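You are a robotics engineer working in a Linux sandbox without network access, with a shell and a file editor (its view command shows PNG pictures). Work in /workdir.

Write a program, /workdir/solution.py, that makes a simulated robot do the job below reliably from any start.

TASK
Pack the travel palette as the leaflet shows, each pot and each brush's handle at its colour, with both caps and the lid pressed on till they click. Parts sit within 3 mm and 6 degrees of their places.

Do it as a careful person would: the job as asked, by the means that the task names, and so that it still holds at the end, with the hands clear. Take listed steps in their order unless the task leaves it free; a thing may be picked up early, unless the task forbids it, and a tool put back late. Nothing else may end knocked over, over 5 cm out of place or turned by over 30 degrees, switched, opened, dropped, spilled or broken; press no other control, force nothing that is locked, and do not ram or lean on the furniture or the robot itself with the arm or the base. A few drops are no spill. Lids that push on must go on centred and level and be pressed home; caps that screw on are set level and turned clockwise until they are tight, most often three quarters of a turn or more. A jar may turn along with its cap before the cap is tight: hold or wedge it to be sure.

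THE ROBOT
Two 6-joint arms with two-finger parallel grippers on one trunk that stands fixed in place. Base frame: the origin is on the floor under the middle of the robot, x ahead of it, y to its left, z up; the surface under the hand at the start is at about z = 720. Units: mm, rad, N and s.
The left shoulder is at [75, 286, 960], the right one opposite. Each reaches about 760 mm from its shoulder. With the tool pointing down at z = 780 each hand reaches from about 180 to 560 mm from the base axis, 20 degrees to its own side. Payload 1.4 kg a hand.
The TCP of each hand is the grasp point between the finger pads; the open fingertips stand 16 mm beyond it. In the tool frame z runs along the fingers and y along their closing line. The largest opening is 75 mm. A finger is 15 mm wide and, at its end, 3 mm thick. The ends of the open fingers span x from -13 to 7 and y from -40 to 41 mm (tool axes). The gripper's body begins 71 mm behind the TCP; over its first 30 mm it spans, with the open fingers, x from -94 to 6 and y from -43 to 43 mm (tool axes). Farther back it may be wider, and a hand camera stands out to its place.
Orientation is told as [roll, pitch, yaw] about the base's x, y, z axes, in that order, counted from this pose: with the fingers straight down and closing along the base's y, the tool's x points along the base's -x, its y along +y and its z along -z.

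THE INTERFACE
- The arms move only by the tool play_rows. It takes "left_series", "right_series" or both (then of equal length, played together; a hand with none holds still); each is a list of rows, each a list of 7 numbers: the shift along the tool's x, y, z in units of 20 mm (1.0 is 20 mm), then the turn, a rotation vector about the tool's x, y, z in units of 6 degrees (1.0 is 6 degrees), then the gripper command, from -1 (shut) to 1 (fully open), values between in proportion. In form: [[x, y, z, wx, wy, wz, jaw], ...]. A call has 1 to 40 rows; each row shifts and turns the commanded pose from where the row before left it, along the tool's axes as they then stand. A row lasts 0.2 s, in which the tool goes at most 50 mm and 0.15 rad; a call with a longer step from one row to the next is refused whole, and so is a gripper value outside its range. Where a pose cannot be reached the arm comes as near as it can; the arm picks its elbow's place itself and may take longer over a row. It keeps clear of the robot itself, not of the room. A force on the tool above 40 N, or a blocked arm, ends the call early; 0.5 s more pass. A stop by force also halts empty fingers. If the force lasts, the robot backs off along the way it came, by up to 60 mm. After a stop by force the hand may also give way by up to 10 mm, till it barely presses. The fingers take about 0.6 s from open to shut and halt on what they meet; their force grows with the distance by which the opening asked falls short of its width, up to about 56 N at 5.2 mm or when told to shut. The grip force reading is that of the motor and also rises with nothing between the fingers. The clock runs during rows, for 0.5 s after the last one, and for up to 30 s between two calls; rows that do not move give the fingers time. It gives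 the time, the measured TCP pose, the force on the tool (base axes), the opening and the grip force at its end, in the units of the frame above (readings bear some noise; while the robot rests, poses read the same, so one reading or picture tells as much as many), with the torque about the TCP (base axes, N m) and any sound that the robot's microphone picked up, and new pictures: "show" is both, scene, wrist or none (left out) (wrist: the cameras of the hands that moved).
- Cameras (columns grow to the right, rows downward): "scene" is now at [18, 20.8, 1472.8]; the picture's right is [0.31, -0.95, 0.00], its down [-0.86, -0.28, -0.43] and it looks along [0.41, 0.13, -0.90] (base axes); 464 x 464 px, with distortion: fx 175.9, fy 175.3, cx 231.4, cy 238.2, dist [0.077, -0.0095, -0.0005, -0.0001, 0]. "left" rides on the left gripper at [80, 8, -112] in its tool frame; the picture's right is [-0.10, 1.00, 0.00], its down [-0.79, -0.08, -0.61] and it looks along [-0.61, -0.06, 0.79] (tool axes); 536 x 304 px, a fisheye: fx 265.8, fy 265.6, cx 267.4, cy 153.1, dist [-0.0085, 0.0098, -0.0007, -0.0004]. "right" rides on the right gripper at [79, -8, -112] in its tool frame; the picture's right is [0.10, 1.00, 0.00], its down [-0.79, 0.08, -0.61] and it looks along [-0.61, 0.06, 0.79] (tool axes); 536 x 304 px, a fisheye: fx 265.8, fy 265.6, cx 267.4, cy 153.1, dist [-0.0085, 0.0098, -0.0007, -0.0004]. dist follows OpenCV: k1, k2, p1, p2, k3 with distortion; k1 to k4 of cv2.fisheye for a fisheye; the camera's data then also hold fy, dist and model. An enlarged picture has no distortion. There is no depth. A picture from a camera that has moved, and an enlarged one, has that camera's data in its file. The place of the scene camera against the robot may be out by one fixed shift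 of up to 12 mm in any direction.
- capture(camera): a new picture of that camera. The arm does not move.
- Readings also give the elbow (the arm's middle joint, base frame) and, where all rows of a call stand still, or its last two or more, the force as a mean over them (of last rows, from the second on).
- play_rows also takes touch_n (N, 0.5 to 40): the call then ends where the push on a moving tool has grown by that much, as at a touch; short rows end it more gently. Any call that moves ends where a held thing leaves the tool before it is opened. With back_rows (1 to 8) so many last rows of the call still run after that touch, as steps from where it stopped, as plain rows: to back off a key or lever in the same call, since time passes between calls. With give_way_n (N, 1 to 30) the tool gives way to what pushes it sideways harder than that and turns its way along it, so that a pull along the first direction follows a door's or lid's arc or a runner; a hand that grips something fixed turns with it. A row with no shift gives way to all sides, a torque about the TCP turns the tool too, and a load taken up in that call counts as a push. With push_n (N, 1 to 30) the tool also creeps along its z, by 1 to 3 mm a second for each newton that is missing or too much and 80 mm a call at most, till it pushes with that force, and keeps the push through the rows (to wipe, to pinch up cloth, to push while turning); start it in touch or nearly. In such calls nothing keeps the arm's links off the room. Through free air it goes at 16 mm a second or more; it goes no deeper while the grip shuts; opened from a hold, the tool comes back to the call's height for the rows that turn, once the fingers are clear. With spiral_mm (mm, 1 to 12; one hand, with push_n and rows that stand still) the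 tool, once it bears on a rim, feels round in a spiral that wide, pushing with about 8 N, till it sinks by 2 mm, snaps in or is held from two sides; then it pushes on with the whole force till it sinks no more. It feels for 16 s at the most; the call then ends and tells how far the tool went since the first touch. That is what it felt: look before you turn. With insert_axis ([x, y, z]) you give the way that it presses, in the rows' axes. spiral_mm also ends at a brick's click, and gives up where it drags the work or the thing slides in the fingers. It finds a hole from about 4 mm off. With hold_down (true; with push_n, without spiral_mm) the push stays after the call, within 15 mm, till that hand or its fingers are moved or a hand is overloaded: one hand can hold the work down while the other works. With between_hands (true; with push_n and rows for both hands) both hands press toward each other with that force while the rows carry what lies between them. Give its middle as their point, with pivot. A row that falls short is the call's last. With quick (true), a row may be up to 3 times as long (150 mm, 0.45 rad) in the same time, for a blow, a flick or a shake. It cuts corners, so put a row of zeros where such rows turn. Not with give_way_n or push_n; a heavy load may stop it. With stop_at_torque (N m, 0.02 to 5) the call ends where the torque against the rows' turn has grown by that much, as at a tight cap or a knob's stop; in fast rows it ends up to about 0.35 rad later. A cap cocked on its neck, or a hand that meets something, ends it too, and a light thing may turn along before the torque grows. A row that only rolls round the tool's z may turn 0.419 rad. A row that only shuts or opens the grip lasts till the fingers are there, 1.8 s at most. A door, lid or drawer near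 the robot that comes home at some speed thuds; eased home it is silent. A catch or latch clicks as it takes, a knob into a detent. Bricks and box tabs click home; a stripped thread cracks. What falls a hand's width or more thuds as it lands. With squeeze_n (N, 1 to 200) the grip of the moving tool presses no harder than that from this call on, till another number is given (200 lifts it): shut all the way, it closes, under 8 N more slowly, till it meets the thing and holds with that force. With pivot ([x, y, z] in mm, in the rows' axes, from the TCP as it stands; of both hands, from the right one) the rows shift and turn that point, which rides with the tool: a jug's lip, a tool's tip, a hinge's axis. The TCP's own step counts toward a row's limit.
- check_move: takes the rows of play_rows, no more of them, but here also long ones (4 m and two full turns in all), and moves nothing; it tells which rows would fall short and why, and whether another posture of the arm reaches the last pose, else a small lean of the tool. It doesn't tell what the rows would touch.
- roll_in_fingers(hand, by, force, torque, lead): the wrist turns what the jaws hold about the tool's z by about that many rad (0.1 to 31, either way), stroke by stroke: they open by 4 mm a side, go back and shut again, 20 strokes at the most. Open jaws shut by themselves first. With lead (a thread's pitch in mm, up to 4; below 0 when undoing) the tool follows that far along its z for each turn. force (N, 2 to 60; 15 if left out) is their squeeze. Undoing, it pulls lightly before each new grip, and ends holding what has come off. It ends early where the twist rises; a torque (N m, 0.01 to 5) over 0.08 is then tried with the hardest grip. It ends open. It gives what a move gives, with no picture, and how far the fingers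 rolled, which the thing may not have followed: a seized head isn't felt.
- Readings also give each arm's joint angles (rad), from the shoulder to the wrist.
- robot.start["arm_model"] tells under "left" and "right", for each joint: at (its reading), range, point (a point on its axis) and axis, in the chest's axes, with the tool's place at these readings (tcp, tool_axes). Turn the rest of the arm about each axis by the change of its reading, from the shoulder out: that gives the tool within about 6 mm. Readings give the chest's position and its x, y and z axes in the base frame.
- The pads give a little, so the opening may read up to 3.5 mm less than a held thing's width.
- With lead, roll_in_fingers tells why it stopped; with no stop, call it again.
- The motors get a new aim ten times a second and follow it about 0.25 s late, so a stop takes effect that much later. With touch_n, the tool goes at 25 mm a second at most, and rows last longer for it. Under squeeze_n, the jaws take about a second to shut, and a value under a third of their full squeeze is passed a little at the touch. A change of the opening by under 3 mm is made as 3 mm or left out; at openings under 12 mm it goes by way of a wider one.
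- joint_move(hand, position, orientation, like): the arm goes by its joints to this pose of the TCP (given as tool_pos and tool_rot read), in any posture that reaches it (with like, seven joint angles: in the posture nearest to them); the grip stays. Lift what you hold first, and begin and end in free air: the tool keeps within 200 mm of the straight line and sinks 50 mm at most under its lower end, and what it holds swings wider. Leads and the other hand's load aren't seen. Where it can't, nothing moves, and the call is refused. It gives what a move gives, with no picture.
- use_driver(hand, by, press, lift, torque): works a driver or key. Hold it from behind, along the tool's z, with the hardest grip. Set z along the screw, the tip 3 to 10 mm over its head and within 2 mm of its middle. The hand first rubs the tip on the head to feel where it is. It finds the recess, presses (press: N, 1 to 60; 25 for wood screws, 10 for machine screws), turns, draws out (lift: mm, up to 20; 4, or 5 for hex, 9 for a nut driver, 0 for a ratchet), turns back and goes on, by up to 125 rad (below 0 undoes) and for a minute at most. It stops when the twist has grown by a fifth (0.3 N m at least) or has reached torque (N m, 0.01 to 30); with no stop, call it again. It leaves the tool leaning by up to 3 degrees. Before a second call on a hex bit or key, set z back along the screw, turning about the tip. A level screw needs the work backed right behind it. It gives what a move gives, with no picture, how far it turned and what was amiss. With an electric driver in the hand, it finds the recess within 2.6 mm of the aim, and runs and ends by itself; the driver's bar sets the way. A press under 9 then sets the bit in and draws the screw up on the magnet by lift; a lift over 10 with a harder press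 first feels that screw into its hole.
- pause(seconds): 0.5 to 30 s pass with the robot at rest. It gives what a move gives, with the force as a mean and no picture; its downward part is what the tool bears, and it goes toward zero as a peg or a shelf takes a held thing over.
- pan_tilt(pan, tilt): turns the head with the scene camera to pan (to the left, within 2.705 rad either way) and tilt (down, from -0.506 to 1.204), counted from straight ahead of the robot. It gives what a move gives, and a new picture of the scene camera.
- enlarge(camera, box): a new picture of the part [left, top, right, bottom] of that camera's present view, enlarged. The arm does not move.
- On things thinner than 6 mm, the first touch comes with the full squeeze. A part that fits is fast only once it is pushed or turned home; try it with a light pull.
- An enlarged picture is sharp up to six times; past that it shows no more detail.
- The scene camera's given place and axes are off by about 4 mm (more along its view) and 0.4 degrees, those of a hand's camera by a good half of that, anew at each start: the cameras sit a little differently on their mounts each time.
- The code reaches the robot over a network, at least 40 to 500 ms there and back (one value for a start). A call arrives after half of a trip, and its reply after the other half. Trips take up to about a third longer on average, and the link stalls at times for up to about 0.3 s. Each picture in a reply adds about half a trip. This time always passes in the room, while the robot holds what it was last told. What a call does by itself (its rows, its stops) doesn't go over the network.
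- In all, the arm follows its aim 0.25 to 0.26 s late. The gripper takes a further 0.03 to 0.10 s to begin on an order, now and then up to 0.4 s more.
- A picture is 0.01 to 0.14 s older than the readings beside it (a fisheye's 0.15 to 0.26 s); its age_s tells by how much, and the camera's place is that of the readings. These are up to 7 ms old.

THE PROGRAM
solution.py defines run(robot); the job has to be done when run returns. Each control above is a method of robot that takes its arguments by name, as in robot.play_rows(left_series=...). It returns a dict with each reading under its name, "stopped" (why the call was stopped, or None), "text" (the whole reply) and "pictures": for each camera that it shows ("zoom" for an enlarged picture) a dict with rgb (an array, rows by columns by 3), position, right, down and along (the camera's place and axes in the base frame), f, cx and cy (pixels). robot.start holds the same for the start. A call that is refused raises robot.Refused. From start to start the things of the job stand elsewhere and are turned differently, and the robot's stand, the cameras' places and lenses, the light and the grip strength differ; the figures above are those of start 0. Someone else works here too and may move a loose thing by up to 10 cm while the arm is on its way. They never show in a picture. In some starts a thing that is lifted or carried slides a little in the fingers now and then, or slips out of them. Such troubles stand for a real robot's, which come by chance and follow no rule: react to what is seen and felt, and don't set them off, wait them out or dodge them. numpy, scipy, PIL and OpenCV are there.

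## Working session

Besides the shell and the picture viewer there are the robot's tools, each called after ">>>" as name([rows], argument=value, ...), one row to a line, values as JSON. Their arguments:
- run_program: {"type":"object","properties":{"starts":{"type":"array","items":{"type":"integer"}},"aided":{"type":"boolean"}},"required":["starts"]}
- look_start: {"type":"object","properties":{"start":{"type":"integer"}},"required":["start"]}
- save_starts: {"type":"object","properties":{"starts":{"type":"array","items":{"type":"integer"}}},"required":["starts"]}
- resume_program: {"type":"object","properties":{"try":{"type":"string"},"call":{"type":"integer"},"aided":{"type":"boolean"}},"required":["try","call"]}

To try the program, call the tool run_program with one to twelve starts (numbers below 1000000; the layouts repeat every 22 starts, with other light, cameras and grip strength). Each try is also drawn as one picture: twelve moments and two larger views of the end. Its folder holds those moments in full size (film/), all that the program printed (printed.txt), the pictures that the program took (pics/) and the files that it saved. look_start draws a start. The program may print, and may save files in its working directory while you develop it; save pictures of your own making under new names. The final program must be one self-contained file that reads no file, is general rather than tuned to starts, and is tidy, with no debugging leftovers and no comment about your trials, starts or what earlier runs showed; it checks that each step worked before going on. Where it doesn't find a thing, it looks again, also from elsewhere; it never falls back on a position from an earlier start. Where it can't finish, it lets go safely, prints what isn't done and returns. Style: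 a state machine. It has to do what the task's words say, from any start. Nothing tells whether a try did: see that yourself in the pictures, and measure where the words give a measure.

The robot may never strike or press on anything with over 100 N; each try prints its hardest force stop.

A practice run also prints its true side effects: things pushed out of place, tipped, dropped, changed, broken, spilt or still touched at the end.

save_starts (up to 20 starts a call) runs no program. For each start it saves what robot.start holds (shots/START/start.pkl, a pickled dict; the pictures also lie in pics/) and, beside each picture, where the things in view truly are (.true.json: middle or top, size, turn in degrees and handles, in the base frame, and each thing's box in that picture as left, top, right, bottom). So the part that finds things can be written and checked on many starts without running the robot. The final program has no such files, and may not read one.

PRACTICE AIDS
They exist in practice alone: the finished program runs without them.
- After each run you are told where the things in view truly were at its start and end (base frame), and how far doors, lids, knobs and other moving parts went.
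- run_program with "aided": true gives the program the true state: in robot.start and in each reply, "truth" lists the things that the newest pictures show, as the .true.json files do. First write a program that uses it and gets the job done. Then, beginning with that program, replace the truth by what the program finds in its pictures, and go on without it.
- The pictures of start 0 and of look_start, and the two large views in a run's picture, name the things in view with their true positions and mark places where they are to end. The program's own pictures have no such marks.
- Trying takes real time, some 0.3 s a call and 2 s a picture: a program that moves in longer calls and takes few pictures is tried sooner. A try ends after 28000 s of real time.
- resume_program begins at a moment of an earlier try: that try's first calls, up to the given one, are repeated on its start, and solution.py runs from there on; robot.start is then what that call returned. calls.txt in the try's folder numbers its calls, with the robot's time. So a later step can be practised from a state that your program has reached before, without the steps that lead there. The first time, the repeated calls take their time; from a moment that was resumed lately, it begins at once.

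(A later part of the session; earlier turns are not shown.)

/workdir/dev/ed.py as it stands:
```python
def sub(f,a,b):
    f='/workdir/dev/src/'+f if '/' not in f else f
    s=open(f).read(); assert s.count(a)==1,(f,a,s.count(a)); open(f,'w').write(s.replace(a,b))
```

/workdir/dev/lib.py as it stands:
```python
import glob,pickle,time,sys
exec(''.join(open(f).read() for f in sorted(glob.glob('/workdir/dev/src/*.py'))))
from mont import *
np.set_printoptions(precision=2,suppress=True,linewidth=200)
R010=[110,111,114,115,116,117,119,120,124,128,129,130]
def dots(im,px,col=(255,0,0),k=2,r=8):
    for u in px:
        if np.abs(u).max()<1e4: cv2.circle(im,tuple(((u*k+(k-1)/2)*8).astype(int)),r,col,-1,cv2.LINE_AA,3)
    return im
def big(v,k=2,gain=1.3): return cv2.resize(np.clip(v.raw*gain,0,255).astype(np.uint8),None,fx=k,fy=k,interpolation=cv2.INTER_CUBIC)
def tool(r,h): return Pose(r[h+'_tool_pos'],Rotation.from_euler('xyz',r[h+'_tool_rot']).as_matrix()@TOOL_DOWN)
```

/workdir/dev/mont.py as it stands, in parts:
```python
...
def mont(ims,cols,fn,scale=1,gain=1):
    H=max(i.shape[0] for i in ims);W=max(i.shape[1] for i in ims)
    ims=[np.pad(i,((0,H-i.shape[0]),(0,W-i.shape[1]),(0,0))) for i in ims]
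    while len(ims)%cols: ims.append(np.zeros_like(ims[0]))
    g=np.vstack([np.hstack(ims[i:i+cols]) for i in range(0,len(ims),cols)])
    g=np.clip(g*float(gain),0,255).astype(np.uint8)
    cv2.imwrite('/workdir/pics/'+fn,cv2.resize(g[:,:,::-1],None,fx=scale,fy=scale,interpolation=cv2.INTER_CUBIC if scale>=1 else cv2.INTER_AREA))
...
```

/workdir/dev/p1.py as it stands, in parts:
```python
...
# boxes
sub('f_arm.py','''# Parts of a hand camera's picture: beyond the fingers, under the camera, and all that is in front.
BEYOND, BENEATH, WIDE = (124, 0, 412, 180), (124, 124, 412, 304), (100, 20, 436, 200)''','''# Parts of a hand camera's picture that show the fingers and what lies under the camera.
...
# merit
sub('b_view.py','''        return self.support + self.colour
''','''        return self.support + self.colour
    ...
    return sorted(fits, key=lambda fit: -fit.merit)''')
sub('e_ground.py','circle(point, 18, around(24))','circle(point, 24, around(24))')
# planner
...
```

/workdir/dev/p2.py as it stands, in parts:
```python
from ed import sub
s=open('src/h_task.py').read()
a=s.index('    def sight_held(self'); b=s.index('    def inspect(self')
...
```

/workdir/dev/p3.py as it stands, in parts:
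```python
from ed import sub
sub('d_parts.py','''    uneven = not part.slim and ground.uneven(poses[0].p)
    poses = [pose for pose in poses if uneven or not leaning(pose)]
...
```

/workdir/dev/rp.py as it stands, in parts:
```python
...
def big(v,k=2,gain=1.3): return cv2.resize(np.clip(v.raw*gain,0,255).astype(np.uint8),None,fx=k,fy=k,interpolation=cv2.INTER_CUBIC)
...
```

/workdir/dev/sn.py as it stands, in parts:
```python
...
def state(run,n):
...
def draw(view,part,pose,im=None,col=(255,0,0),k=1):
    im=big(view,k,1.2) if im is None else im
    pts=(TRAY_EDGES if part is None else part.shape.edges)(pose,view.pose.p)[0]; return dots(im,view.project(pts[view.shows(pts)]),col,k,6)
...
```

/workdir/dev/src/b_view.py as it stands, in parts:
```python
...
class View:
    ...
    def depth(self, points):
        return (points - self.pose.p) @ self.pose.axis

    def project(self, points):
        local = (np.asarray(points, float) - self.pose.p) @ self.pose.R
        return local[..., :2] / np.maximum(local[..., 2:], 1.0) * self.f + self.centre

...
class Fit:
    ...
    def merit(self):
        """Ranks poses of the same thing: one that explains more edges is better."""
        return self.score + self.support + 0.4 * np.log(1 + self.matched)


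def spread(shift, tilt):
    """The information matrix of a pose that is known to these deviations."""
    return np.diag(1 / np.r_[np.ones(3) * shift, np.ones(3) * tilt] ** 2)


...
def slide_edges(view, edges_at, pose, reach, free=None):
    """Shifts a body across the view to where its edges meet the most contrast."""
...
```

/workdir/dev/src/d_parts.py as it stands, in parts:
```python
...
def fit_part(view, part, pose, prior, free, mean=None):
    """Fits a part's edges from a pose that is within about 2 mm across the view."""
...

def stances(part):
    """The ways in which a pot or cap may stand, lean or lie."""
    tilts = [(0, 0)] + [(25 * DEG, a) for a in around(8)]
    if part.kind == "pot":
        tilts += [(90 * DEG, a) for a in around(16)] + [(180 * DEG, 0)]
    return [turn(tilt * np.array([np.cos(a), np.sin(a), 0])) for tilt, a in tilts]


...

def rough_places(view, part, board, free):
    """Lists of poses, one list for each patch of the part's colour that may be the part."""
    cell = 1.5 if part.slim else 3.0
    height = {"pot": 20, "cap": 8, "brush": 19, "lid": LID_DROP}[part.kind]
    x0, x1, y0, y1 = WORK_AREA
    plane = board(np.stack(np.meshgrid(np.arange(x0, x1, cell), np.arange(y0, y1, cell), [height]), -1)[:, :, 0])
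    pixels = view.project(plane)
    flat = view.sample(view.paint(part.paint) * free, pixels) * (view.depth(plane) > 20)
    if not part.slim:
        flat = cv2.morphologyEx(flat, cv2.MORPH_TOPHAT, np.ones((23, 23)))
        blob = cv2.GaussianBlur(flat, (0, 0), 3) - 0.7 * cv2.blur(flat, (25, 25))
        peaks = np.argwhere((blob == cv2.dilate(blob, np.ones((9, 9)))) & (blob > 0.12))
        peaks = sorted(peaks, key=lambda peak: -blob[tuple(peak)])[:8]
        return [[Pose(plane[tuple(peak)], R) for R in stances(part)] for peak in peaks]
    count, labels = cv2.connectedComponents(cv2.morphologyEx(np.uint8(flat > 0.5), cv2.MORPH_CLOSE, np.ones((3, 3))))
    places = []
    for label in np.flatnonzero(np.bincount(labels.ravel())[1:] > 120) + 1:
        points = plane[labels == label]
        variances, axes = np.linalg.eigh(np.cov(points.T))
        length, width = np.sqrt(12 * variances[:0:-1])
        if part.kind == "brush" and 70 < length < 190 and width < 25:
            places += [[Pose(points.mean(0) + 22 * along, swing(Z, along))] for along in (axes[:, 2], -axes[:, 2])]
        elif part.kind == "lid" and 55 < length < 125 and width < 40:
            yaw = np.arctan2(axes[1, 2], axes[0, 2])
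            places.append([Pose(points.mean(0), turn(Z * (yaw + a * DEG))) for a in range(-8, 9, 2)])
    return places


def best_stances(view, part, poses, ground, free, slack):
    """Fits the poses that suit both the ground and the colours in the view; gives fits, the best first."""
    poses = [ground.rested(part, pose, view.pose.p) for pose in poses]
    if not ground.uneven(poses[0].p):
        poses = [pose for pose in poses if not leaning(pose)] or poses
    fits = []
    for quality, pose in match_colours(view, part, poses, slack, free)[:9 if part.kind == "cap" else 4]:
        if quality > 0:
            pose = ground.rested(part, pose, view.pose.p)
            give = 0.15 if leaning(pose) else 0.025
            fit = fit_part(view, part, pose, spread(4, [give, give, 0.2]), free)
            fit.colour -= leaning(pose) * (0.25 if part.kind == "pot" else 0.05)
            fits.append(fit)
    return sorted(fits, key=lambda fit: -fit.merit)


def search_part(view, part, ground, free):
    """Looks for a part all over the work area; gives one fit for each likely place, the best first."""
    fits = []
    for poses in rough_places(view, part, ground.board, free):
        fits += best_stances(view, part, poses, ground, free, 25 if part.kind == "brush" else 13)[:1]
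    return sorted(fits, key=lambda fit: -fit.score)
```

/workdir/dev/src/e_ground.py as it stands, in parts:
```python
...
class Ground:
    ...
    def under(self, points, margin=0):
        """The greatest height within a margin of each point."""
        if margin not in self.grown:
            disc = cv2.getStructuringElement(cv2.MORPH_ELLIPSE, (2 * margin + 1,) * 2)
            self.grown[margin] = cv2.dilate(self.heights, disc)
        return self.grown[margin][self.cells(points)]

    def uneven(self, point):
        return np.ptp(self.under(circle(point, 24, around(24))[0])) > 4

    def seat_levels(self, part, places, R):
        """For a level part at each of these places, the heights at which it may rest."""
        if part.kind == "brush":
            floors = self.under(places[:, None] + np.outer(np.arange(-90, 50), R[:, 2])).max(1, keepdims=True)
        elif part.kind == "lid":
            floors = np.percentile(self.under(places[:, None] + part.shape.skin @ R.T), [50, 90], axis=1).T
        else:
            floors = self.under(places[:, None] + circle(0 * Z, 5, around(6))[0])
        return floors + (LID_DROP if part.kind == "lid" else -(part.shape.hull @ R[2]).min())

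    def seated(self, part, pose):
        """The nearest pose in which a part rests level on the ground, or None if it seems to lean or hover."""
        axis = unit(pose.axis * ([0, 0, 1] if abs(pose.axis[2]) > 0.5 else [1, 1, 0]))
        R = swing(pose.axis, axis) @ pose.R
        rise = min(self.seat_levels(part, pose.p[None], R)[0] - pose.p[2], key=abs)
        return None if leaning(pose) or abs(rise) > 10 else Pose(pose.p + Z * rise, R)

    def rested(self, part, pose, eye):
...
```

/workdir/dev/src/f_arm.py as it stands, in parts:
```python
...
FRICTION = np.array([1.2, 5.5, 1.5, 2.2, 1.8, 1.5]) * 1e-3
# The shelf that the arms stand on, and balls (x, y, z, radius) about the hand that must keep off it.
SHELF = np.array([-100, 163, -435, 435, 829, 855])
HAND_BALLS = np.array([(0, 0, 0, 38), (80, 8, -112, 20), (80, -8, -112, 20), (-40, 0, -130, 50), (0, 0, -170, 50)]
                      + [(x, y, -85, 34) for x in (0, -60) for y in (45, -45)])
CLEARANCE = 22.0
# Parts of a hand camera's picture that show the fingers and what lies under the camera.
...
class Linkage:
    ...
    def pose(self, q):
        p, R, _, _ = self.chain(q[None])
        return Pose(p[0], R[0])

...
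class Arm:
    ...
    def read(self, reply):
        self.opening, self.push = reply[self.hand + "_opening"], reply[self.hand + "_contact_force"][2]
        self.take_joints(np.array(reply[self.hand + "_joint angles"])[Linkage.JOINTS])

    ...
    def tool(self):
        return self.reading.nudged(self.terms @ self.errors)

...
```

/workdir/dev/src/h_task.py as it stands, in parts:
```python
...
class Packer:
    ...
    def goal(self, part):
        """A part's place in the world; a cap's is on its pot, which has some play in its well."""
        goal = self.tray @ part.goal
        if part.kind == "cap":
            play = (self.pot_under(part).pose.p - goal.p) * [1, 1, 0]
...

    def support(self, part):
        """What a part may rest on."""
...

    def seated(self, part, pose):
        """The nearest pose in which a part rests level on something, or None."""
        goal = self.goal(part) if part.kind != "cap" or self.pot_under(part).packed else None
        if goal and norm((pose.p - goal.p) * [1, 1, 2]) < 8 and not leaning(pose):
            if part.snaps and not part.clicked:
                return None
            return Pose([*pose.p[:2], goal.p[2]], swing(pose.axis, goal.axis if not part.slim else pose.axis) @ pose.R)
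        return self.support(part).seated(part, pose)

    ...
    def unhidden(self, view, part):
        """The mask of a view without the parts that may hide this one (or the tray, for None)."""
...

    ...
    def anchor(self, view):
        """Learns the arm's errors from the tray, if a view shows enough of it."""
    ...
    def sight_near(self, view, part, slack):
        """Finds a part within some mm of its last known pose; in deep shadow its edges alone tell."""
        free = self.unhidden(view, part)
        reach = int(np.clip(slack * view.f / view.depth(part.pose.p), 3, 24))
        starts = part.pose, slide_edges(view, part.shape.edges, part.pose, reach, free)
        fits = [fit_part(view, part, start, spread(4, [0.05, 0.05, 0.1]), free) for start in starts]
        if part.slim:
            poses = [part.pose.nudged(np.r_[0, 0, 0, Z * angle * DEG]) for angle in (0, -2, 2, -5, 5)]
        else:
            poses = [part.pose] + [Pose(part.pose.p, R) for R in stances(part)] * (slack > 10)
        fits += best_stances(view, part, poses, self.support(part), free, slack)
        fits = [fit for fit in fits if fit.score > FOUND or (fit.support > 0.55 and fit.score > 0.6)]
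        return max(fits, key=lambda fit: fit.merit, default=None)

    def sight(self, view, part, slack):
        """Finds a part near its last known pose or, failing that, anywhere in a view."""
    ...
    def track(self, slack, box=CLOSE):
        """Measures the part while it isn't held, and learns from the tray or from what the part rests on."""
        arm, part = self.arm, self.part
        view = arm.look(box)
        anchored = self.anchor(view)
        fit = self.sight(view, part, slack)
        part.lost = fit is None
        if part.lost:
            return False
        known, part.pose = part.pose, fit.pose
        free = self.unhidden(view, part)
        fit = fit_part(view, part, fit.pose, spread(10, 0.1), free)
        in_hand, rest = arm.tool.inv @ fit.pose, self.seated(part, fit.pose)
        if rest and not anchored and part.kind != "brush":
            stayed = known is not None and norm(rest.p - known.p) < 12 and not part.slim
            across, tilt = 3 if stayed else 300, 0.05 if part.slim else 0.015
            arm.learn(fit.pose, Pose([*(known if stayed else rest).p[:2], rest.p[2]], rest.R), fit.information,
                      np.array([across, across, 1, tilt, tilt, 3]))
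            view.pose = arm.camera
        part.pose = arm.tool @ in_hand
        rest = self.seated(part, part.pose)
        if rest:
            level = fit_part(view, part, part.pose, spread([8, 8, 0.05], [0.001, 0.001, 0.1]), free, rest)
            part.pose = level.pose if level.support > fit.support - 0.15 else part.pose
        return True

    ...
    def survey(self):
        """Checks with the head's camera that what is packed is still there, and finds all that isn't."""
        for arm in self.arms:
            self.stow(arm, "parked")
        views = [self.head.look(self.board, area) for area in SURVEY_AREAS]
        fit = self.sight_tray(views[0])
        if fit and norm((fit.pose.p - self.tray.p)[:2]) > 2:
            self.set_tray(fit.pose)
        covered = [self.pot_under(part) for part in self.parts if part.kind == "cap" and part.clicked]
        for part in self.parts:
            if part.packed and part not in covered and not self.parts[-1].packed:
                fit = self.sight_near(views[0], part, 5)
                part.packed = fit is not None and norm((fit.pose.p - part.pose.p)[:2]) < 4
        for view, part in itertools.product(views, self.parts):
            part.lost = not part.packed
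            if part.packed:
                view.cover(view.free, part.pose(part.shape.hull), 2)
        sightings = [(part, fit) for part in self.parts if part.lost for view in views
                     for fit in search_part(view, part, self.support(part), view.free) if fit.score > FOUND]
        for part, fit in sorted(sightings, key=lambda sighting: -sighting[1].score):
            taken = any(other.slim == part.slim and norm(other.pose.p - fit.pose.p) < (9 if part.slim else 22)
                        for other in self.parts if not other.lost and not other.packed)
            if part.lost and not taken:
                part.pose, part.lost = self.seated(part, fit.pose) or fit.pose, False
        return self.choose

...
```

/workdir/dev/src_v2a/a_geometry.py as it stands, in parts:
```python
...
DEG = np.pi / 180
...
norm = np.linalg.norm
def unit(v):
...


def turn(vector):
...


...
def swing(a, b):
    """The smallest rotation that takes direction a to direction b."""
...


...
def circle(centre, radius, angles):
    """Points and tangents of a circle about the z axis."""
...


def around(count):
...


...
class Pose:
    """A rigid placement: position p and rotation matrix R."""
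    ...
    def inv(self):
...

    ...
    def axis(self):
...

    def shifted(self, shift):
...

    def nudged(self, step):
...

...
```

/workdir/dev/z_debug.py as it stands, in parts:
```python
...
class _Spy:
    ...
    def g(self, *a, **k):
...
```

```bash
cd /workdir/dev; cat > e30.py <<'E'
from sn import *
ims=[];ims2=[]
for it in sys.argv[1:]:
    r,n=it.split(':'); run='016_start'+r if '_' not in r else r; n=int(n)
    P,arm,v,s=state(run,n); part=P.part; b=part.pose; P.anchor(v); g=P.support(part)
    poses=[part.pose]+[Pose(part.pose.p,R) for R in stances(part)]
    fs=best_stances(v,part,poses,g,v.free,22); print(it,'prior',P.board.inv(b.p).round(0),b.axis.round(2),g.uneven(b.p))
    for f in fs[:5]: print('   ',P.board.inv(f.pose.p).round(0),f.pose.axis.round(2),'s%.2f c%.2f m%d merit %.2f'%(f.support,f.colour,f.matched,f.merit))
    arm.look=lambda box:v; P.track(22); print('  ->',P.board.inv(part.pose.p).round(0),part.pose.axis.round(2))
    c=v.project(part.pose.p).astype(int); k=3; r=66
    for l,im in ((ims,big(v,k,1.3)),(ims2,draw(v,part,part.pose,k=k))):
        im=cv2.copyMakeBorder(im,r*k,r*k,r*k,r*k,0); l.append(lab(im[c[1]*k:(c[1]+2*r)*k,c[0]*k:(c[0]+2*r)*k].copy(),it))
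mont(ims+ims2,len(ims),'m.png')
E
OMP_NUM_THREADS=1 python e30.py 20:556 11:307 1:365 20:567
```

```text
20:556 prior [-170. -340.    8.] [-0.02 -0.    1.  ] True
    [-169. -341.    5.] [-0.46 -0.    0.89] s0.97 c0.83 m70 merit 4.48
    [-169. -341.    6.] [-0.46  0.01  0.89] s0.90 c0.79 m65 merit 4.27
    [-170. -341.    8.] [-0.03 -0.    1.  ] s0.92 c0.87 m46 merit 4.25
    [-170. -341.    8.] [-0.  0.  1.] s0.90 c0.85 m46 merit 4.19
    [-170. -342.    9.] [-0.14  0.21  0.97] s0.90 c0.76 m52 merit 4.14
  -> [-169. -341.    6.] [-0.46  0.    0.89]
11:307 prior [-172. -355.    9.] [-0.02  0.01  1.  ] True
    [-171. -355.    9.] [-0.02  0.01  1.  ] s0.98 c0.85 m51 merit 4.39
    [-171. -355.    9.] [-0.  0.  1.] s0.98 c0.84 m51 merit 4.38
    [-171. -354.   10.] [ 0.01 -0.17  0.98] s0.98 c0.77 m57 merit 4.36
    [-172. -355.   10.] [0.1  0.07 0.99] s0.97 c0.76 m56 merit 4.31
    [-171. -355.    6.] [-0.43  0.05  0.9 ] s0.88 c0.82 m65 merit 4.25
  -> [-171. -355.    9.] [-0.01  0.02  1.  ]
1:365 prior [-139. -130.    9.] [ 0.02 -0.21  0.98] False
    [-142. -135.    9.] [ 0. -0.  1.] s1.00 c0.90 m52 merit 4.48
  -> [-142. -134.    8.] [ 0.04 -0.21  0.98]
20:567 prior [-169. -344.    2.] [-0.44  0.01  0.9 ] True
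  -> [-169. -344.    2.] [-0.44  0.01  0.9 ]
```

View /workdir/pics/m.png

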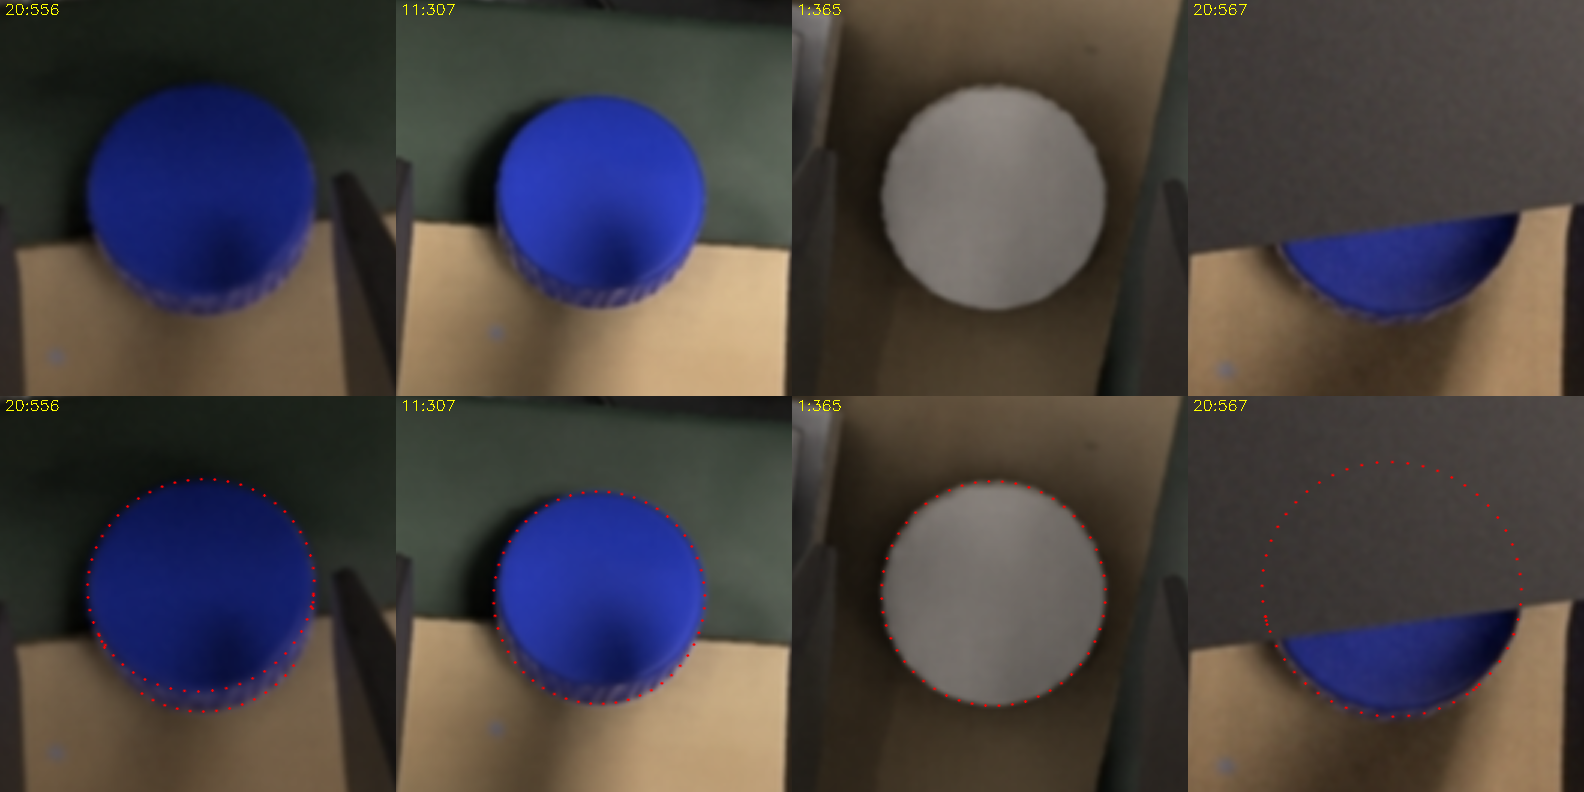

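```bash
cd /workdir/dev; cat > p4.py <<'E'
from ed import sub
sub('b_view.py','return self.score + self.support + 0.4 * np.log(1 + self.matched)','return self.score + 1.5 * np.log(1 + self.matched)')
s=open('src/d_parts.py').read()
a=s.index('def stances(part)'); b=s.index('def rough_places')
s=s[:a]+'''def tipped(tilts, count):
    """Upright, and tipped by each of these angles (degrees) in so many directions."""
    return turn(np.vstack([0 * Z] + [circle(0 * Z, tilt * DEG, around(count))[0] for tilt in tilts]))


def leaning(pose):
    return 0.17 < abs(pose.axis[2]) < 0.985


def squared(pose):
    """The pose with its axis made plumb or level, whichever is nearer."""
    axis = unit(pose.axis * ([0, 0, 1] if abs(pose.axis[2]) > 0.5 else [1, 1, 0]))
    return Pose(pose.p, swing(pose.axis, axis) @ pose.R)


'''+s[b:]
open('src/d_parts.py','w').write(s)
sub('d_parts.py','def rough_places(view, part, board, free):','def rough_places(view, part, ground, free):')
sub('d_parts.py','plane = board(np.stack(','plane = ground.board(np.stack(')
sub('d_parts.py','''        return [[Pose(plane[tuple(peak)], R) for R in stances(part)] for peak in peaks]''','''        return [ground.stances(part, plane[tuple(peak)], 9) for peak in peaks]''')
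sub('d_parts.py','rough_places(view, part, ground.board, free)','rough_places(view, part, ground, free)')
sub('d_parts.py','''    if not ground.uneven(poses[0].p):
        poses = [pose for pose in poses if not leaning(pose)] or poses
''','')
sub('d_parts.py','''[:9 if part.kind == "cap" else 4]''','''[:8 if part.kind == "cap" else 4]''')
sub('d_parts.py','''give = 0.15 if leaning(pose) else 0.025''','''give = 0.1 if leaning(pose) else 0.025''')
sub('d_parts.py','''fit.colour -= leaning(pose) * (0.25 if part.kind == "pot" else 0.05)''','''fit.colour -= 0.25 * (leaning(pose) and part.kind == "pot")''')
sub('e_ground.py','''    def seat_levels(self''','''    def stances(self, part, point, doubt):
        """The ways in which a pot or cap may stand, lean or lie near a point."""
        if part.kind == "pot":
            ways = [*tipped([90], 16), turn(X * np.pi)] + [*tipped([25], 8)[1:]] * int(self.uneven(point))
            return [Pose(point, R) for R in ways]
        ways = tipped((16, 22, 28), 16)
        skin = part.shape.skin @ ways.transpose(0, 2, 1)
        places = np.vstack([circle(point, reach, around(8))[0] for reach in (0, doubt / 2, doubt)])
        heights = (self.under(places[:, None, None] + skin) - skin[..., 2]).max(2)
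        return [Pose(point, ways[lowest]) for lowest in np.unique(heights.argmin(1))]

    def seat_levels(self''')
sub('e_ground.py','''        """The nearest pose in which a part rests level on the ground, or None if it seems to lean or hover."""
        axis = unit(pose.axis * ([0, 0, 1] if abs(pose.axis[2]) > 0.5 else [1, 1, 0]))
        R = swing(pose.axis, axis) @ pose.R
        rise = min(self.seat_levels(part, pose.p[None], R)[0] - pose.p[2], key=abs)
        return None if leaning(pose) or abs(rise) > 10 else Pose(pose.p + Z * rise, R)
''','''        """The nearest pose in which a part rests level on the ground, or None if it seems to hover."""
        pose = squared(pose)
        rise = min(self.seat_levels(part, pose.p[None], pose.R)[0] - pose.p[2], key=abs)
        return pose.shifted(Z * rise) if abs(rise) < 14 else None
''')
sub('h_task.py','''        if goal and norm((pose.p - goal.p) * [1, 1, 2]) < 8 and not leaning(pose):
            if part.snaps and not part.clicked:
                return None
            return Pose([*pose.p[:2], goal.p[2]], swing(pose.axis, goal.axis if not part.slim else pose.axis) @ pose.R)
''','''        if goal and norm((pose.p - goal.p) * [1, 1, 0.5 if part.snaps else 2]) < 8:
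            return squared(Pose([*pose.p[:2], goal.p[2]], pose.R)) if part.clicked == part.snaps else None
''')
sub('h_task.py','''        free = self.unhidden(view, part)
        reach = int(np.clip(slack * view.f / view.depth(part.pose.p), 3, 24))
        starts = part.pose, slide_edges(view, part.shape.edges, part.pose, reach, free)
        fits = [fit_part(view, part, start, spread(4, [0.05, 0.05, 0.1]), free) for start in starts]
        if part.slim:
            poses = [part.pose.nudged(np.r_[0, 0, 0, Z * angle * DEG]) for angle in (0, -2, 2, -5, 5)]
        else:
            poses = [part.pose] + [Pose(part.pose.p, R) for R in stances(part)] * (slack > 10)
        fits += best_stances(view, part, poses, self.support(part), free, slack)
''','''        free, ground = self.unhidden(view, part), self.support(part)
        known = part.pose if ground.uneven(part.pose.p) else squared(part.pose)
        reach = int(np.clip(slack * view.f / view.depth(known.p), 3, 24))
        starts = known, slide_edges(view, part.shape.edges, known, reach, free)
        fits = [fit_part(view, part, start, spread(4, [0.03, 0.03, 0.1]), free) for start in starts]
        if part.slim:
            poses = [known.nudged(np.r_[0, 0, 0, Z * angle * DEG]) for angle in (0, -2, 2, -5, 5)]
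        else:
            poses = [known] + ground.stances(part, known.p, 9) * (slack > 10 or part.kind == "cap")
        fits += best_stances(view, part, poses, ground, free, slack)
''')
sub('h_task.py','''        known, part.pose = part.pose, fit.pose
        free = self.unhidden(view, part)
        fit = fit_part(view, part, fit.pose, spread(10, 0.1), free)
        in_hand, rest = arm.tool.inv @ fit.pose, self.seated(part, fit.pose)
''','''        known, part.pose = part.pose, fit.pose
        free, leans = self.unhidden(view, part), leaning(fit.pose)
        fit = fit_part(view, part, fit.pose, spread(10, 0.1), free)
        in_hand, rest = arm.tool.inv @ fit.pose, not leans and self.seated(part, fit.pose)
''')
sub('h_task.py','''        rest = self.seated(part, part.pose)
        if rest:
            level''','''        rest = not leans and self.seated(part, part.pose)
        if rest:
            level''')
sub('h_task.py','part.pose, part.lost = self.seated(part, fit.pose) or fit.pose, False','part.pose, part.lost = not leaning(fit.pose) and self.seated(part, fit.pose) or fit.pose, False')
sub('f_arm.py','''# The shelf that the arms stand on, and balls (x, y, z, radius) about the hand that must keep off it.''','''# The shelf that the arms stand on, and balls (x, y, z, radius) about the hand that must keep off it;
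# the last three lie on the camera's line of sight.''')
sub('f_arm.py','''for x in (0, -60) for y in (45, -45)])''','''for x in (0, -60) for y in (45, -45)]
                      + [(x, 0, 44 - 2 * x, -6.5) for x in (50, 60, 70)])''')
E
python p4.py; export OMP_NUM_THREADS=1; time (python t13.py 016_start13 016_start1 016_start5 > o1.txt & python t13.py 016_start20 016_start4 016_start11 > o2.txt; wait); grep -v "start13 .* pot " o1.txt | grep -v "False"| cut -c1-120; cut -c1-120 o2.txt| grep -v False;  (python t12.py 016_start13 016_start1 016_start5 > o1.txt & python t12.py 016_start20 016_start4 016_start11 > o2.txt; wait); cat o1.txt o2.txt | grep -v brush; cat t11.py; cat t10.py
```

```text
start1 79 lamp black pot approach True [-2.4 -5.8  0.3] tilt 0 0
start1 82 lamp black pot grasp True [-1.6 -4.8  0.3] tilt 0 0
start1 343 white pot cap approach True [-0.8 -1.4 -1.1] tilt 6 21
start1 346 white pot cap grasp True [ 0.4 -1.9  1.8] tilt 26 21
('cap', True, 'approach') 11 rms [2.8 1.5 0.4]
('cap', True, 'grasp') 10 rms [2.1 1.7 0.6]
('cap', True, 'verify') 9 rms [0.9 1.2 0.2]
('pot', True, 'approach') 33 rms [2.4 2.7 0.3]
('pot', True, 'grasp') 33 rms [2.2 2.7 0.3]
('pot', True, 'verify') 31 rms [0.4 0.4 0.6]
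start20 559 blue pot cap approach True [-0.3 -4.9 -3.2] tilt 26 27
start20 567 blue pot cap grasp NONE
start20 578 blue pot cap approach True [-0.  -4.6 -2.8] tilt 26 27
start20 581 blue pot cap grasp True [-0.6 -4.4 -2.6] tilt 29 27
start4 218 cobalt blue pot grasp True [-5.8 -1.4  0.2] tilt 0 0
start4 340 raw sienna pot verify True [-4.7 -3.3  0.3] tilt 0 0
start4 343 raw sienna pot approach True [-5.1  0.2  0.2] tilt 0 0
('cap', True, 'approach') 14 rms [1.8 2.8 1.8]
('cap', True, 'grasp') 10 rms [2.2 2.  1.2]
('cap', True, 'verify') 10 rms [1.2 1.8 0.6]
('pot', True, 'approach') 37 rms [2.  1.6 0.3]
('pot', True, 'grasp') 34 rms [2.3 1.8 0.3]
('pot', True, 'verify') 34 rms [1.2 1.4 0.7]
start13 681 white pot cap [-2.6  0.1  1.9  0.   0.   0. ] s0.81 tilt 3
start13 786 blue pot cap [ 1.8  0.  -2.5  0.1 -0.  -0. ] s0.88 tilt 1
start5 395 white pot cap [ 1.9 -0.1 -1.9 -0.1 -0.  -0. ] s0.83 tilt 0
('cap', 'p10') 14 med [0.4 0.6 1.2] bad 0.36
('cap', 'p20') 14 med [0.2 0.3 0.9] bad 0.36
('cap', 'x3') 14 med [0.3 0.5 0. ] bad 0.21
('cap', 'z5') 14 med [0.2 0.4 0. ] bad 0.00
('pot', 'p10') 55 med [0.1 0.1 0.6] bad 0.11
('pot', 'p20') 55 med [0.1 0.1 0.6] bad 0.07
('pot', 'x3') 55 med [0.1 0.2 0. ] bad 0.02
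('pot', 'z5') 55 med [0.1 0.2 0. ] bad 0.00
0.07729697227478027
start20 191 raw sienna pot [-2.3 -0.3 -1.4 -0.1 -0.  -0.4] s0.79 tilt 89
start20 398 blue pot cap [ -1.4  -0.1   3.9  -0.  -28.2  -0.1] s0.83 tilt 25
start20 403 blue pot cap [ -3.2  -0.2   7.3  -0.1 -23.8  -0.1] s0.89 tilt 24
start4 65 cadmium red pot [-1.4 -0.  -2.   0.2 -0.  -0.1] s0.86 tilt 1
start4 70 cadmium red pot [-1.4 -0.  -2.1  0.2 -0.  -0.1] s0.89 tilt 0
start4 301 lemon yellow pot [-1.5 -0.1 -1.7 -0.1  0.   0. ] s0.91 tilt 0
start4 306 lemon yellow pot [-1.4 -0.1 -2.  -0.1  0.  -0. ] s0.88 tilt 0
start11 317 blue pot cap [ -0.6  -0.1   1.7  -0.  -28.3  -0. ] s0.94 tilt 24
('cap', 'p10') 17 med [0.4 0.8 1.7] bad 0.35
('cap', 'p20') 17 med [0.5 0.7 2.4] bad 0.41
('cap', 'x3') 17 med [0.2 0.3 0. ] bad 0.24
('cap', 'z5') 17 med [0.1 0.2 0. ] bad 0.06
('pot', 'p10') 58 med [0.1 0.1 0.6] bad 0.05
('pot', 'p20') 58 med [0.1 0.1 0.6] bad 0.07
('pot', 'x3') 58 med [0.4 0.6 0. ] bad 0.09
('pot', 'z5') 58 med [0.1 0.2 0. ] bad 0.00
0.15744304656982422
# offline survey check on the 010 data
from lib import *
cal=pickle.load(open('cal010.pkl','rb'))
for s in R010:
    st,L=load('010_start%d'%s); T=Pose(L[1][2][1]+[0,0,729]); c=cal[s]['scene']; line=[]; g=Ground(T)
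    v=View(L[2][1]['pictures']['zoom'],Pose(*c[0]),c[2]); v2=View(L[3][1]['pictures']['zoom'],Pose(*c[0]),c[2])
    for part in leaflet_parts():
        w=v2 if part.kind=='lid' else v
        F=search_part(w,part,g,w.free); t=L[-1][1].get('travel palette lid' if part.kind=='lid' else part.name)
        if not F: line.append(part.paint+part.kind[0]+':NONE'); continue
        f=F[0]; P=g.seated(part,f.pose) or f.pose; e=norm(P.p[:2]-t['centre'][:2]); dz=P.p[2]-t['centre'][2]-{'lid':16}.get(part.kind,0)
        if e>3.5 or abs(dz)>2.6 or f.score<1.2: line.append('%s%s %.2f e%.0f dz%.0f'%(part.paint[:3],part.kind[0],f.score,e,dz))
    print(s,'|'.join(line))
"""Dry run of planner and travel on a perfect kinematic robot."""
from lib import *
import json
class Fake:
    class Refused(Exception): pass
    def __init__(s,st): s.start=st; s.rows=0; s.worst=[9,99]
    def play_rows(s,**k):
        r=dict(s.start,stopped=None,text='')
        for a in s.arms:
            rows=np.array(k.get(a.hand+'_series',np.zeros((0,7)))); s.rows+=len(rows)
            if len(rows): assert norm(rows[:,:3],axis=1).max()*20<50 and norm(rows[:,3:6],axis=1).max()*6*DEG<.15 and len(rows)<=40
            r[a.hand+'_joint angles']=np.insert(a.wish,2,0)
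        return r
def layout(s,parts):
    T={}
    for f in glob.glob(f'/workdir/shots/{s}/pics/*.true.json'):
        for t in json.load(open(f))['things']: T[t['name']]=t
    c=np.array(T['sable brush']['centre'])+[7,291,0]; c=np.round((c[:2]-[15,30])/50)*50+[15,30]; tray=Pose([*c,729])
    for p in parts:
        x=T.get('travel palette lid' if p.kind=='lid' else p.name)
        if x is None: assert p.kind=='lid'; x=dict(centre=[c[0],c[1]+315],yaw=0)
        if p.kind=='lid': p.pose=Pose([*x['centre'][:2],769],turn(Z*x['yaw']*DEG))
        elif p.kind=='brush': p.pose=Pose([*x['centre'][:2],749],swing(Z,X))
        elif x['tilt']>80: p.pose=Pose([*x['centre'][:2],737.3],swing(Z,X))
        elif p.kind=='cap': p.pose=Pose(x['centre'],turn(-Y*x['tilt']*DEG))
        else: p.pose=Pose([*x['centre'][:2],x['foot_top_z'][0]+18.25])
        p.lost=False
    return tray
def yp(P): return '%d/%d'%(np.degrees(np.arctan2(-P.R[0,1],P.R[1,1])),np.degrees(np.arcsin(-P.R[2,0])))
_play=Arm.play
def play(s,w,**k):
    f=s.robot; q=np.array(w); f.worst=[min(f.worst[0],s.links.slack(q).min()),min(f.worst[1],s.links.shelf_room(q).min())]; _play(s,w,**k)
Arm.play=play
def dry(s,verbose):
    st=pickle.load(open(f'/workdir/shots/{s}/start.pkl','rb')); f=Fake(st); P=Packer(f); f.arms=P.arms; out=[]; t0=time.time(); n=0
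    for a in P.arms: P.stow(a,'parked'); a.calibrated=True
    P.set_tray(layout(s,P.parts)); P.audited=True
    for a in P.arms:
        P.call_on(a)
        for y, height, turned, pitch in ((0, 140, 0, 0), (-50, 110, 30, 0), (50, 110, -30, 0), (0, 90, 0, 25)):
            pose = P.viewpoint(P.tray([0, y + 20 + 50 * min(a.side, 0), DECK]), height, turned * DEG, pitch * DEG)
            if pose: P.travel(pose)
            else: out.append('noview')
    while True:
        nxt=P.choose(); p,m=P.part,P.move
        if nxt==P.finish: break
        if m is None: out.append('NONE '+p.name); break
        p.attempts+=1; n+=1; o='%s%s %s%s>%s'%(p.paint[:3],p.kind[0],m.arm.hand[0].upper(),yp(m.source@m.grip),yp(m.place@m.grip))+('' if m.final else '@%d,%d'%tuple(m.place.p[:2])); bad=''
        try:
            for pose,held in ((m.source@m.grip,None),(m.place@m.grip,m.grip.inv)):
                P.held=held; up=pose.shifted(Z*(HOVER if held is None else ENTRY[p.kind]+22)); P.travel(up)
                if norm(m.arm.tool.p-up.p)>1: bad+=' off%.0f'%norm(m.arm.tool.p-up.p)
                m.arm.step(pose); m.arm.step(pose)
                if norm(m.arm.tool.p-pose.p)>1: bad+=' MISS'
            P.held=None; m.arm.step(pose.shifted(Z*34))
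        except Trouble as e: bad+=' TROUBLE %s'%e; P.held=None
        if verbose or bad or abs(m.source.axis[2])<.5 and not p.slim or abs((m.source@m.grip).axis[2])<.78: out.append(o+bad)
        p.pose=m.place if m.place.axis[2]<.5 else Pose([*m.place.p[:2],m.place.p[2] if m.final else 729+(18.25 if p.kind=='pot' else 5.7)],m.place.R if p.slim else np.eye(3))
        p.packed=m.final
    P.finish()
    print(s,P.tray.p[:2],'%.0fs moves %d rows %d slack %.2f shelf %.0f'%(time.time()-t0,n,f.rows,*f.worst),' | '.join(out),flush=True)
if __name__=='__main__':
    for s in sys.argv[1:]: dry(int(s.rstrip('v')),s[-1]=='v')
real	0m29.952s
user	0m51.762s
sys	0m1.041s
```

```bash
cd /workdir/dev && ls && wc -l src/*.py && cat build.sh && cat t10.py
```

```text
P.pkl
P2.pkl
a1.py
a2.py
a3.py
a4.py
a5.py
a6.py
anch.pkl
anch_016_start13.pkl
anch_016_start20.pkl
base.py
build.sh
bundle.py
cal010.pkl
cam.py
e1.py
e10.py
e11.py
e12.py
e13.py
e14.py
e15.py
e16.py
e17.py
e18.py
e19.py
e2.py
e20.py
e21.py
e22.py
e23.py
e24.py
e25.py
e26.py
e27.py
e28.py
e29.py
e3.py
e30.py
e4.py
e5.py
e6.py
e7.py
e8.py
e9.py
ed.py
kfit.py
kfit2.py
lib.py
mksnap.py
mont.py
o1.txt
o2.txt
p1.py
p2.py
p3.py
p4.py
poses.pkl
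poses.py
rp.py
sn.py
src
src_v1
src_v2a
t1.py
t10.py
t11.py
t12.py
t13.py
t2.py
t3.py
t4.py
t5.py
t6.py
t7.py
t8.py
t9.py
x1.py
x2.py
z_debug.py
  115 src/a_geometry.py
  194 src/b_view.py
  153 src/c_tray.py
  259 src/d_parts.py
   97 src/e_ground.py
  367 src/f_arm.py
  186 src/g_plan.py
  507 src/h_task.py
 1878 total
#!/bin/bash
cd /workdir/dev
if [ "$1" = final ]; then cat src/*.py > ../solution.py; else cat src/*.py z_debug.py $@ > ../solution.py; fi
python -m py_compile ../solution.py && wc -l ../solution.py
"""Dry run of planner and travel on a perfect kinematic robot."""
from lib import *
import json
class Fake:
    class Refused(Exception): pass
    def __init__(s,st): s.start=st; s.rows=0; s.worst=[9,99]
    def play_rows(s,**k):
        r=dict(s.start,stopped=None,text='')
        for a in s.arms:
            rows=np.array(k.get(a.hand+'_series',np.zeros((0,7)))); s.rows+=len(rows)
            if len(rows): assert norm(rows[:,:3],axis=1).max()*20<50 and norm(rows[:,3:6],axis=1).max()*6*DEG<.15 and len(rows)<=40
            r[a.hand+'_joint angles']=np.insert(a.wish,2,0)
        return r
def layout(s,parts):
    T={}
    for f in glob.glob(f'/workdir/shots/{s}/pics/*.true.json'):
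        for t in json.load(open(f))['things']: T[t['name']]=t
    c=np.array(T['sable brush']['centre'])+[7,291,0]; c=np.round((c[:2]-[15,30])/50)*50+[15,30]; tray=Pose([*c,729])
    for p in parts:
        x=T.get('travel palette lid' if p.kind=='lid' else p.name)
        if x is None: assert p.kind=='lid'; x=dict(centre=[c[0],c[1]+315],yaw=0)
        if p.kind=='lid': p.pose=Pose([*x['centre'][:2],769],turn(Z*x['yaw']*DEG))
        elif p.kind=='brush': p.pose=Pose([*x['centre'][:2],749],swing(Z,X))
        elif x['tilt']>80: p.pose=Pose([*x['centre'][:2],737.3],swing(Z,X))
        elif p.kind=='cap': p.pose=Pose(x['centre'],turn(-Y*x['tilt']*DEG))
        else: p.pose=Pose([*x['centre'][:2],x['foot_top_z'][0]+18.25])
        p.lost=False
    return tray
def yp(P): return '%d/%d'%(np.degrees(np.arctan2(-P.R[0,1],P.R[1,1])),np.degrees(np.arcsin(-P.R[2,0])))
_play=Arm.play
def play(s,w,**k):
    f=s.robot; q=np.array(w); f.worst=[min(f.worst[0],s.links.slack(q).min()),min(f.worst[1],s.links.shelf_room(q).min())]; _play(s,w,**k)
Arm.play=play
def dry(s,verbose):
    st=pickle.load(open(f'/workdir/shots/{s}/start.pkl','rb')); f=Fake(st); P=Packer(f); f.arms=P.arms; out=[]; t0=time.time(); n=0
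    for a in P.arms: P.stow(a,'parked'); a.calibrated=True
    P.set_tray(layout(s,P.parts)); P.audited=True
    for a in P.arms:
        P.call_on(a)
        for y, height, turned, pitch in ((0, 140, 0, 0), (-50, 110, 30, 0), (50, 110, -30, 0), (0, 90, 0, 25)):
            pose = P.viewpoint(P.tray([0, y + 20 + 50 * min(a.side, 0), DECK]), height, turned * DEG, pitch * DEG)
            if pose: P.travel(pose)
            else: out.append('noview')
    while True:
        nxt=P.choose(); p,m=P.part,P.move
        if nxt==P.finish: break
        if m is None: out.append('NONE '+p.name); break
        p.attempts+=1; n+=1; o='%s%s %s%s>%s'%(p.paint[:3],p.kind[0],m.arm.hand[0].upper(),yp(m.source@m.grip),yp(m.place@m.grip))+('' if m.final else '@%d,%d'%tuple(m.place.p[:2])); bad=''
        try:
            for pose,held in ((m.source@m.grip,None),(m.place@m.grip,m.grip.inv)):
                P.held=held; up=pose.shifted(Z*(HOVER if held is None else ENTRY[p.kind]+22)); P.travel(up)
                if norm(m.arm.tool.p-up.p)>1: bad+=' off%.0f'%norm(m.arm.tool.p-up.p)
                m.arm.step(pose); m.arm.step(pose)
                if norm(m.arm.tool.p-pose.p)>1: bad+=' MISS'
            P.held=None; m.arm.step(pose.shifted(Z*34))
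        except Trouble as e: bad+=' TROUBLE %s'%e; P.held=None
        if verbose or bad or abs(m.source.axis[2])<.5 and not p.slim or abs((m.source@m.grip).axis[2])<.78: out.append(o+bad)
        p.pose=m.place if m.place.axis[2]<.5 else Pose([*m.place.p[:2],m.place.p[2] if m.final else 729+(18.25 if p.kind=='pot' else 5.7)],m.place.R if p.slim else np.eye(3))
        p.packed=m.final
    P.finish()
    print(s,P.tray.p[:2],'%.0fs moves %d rows %d slack %.2f shelf %.0f'%(time.time()-t0,n,f.rows,*f.worst),' | '.join(out),flush=True)
if __name__=='__main__':
    for s in sys.argv[1:]: dry(int(s.rstrip('v')),s[-1]=='v')
```

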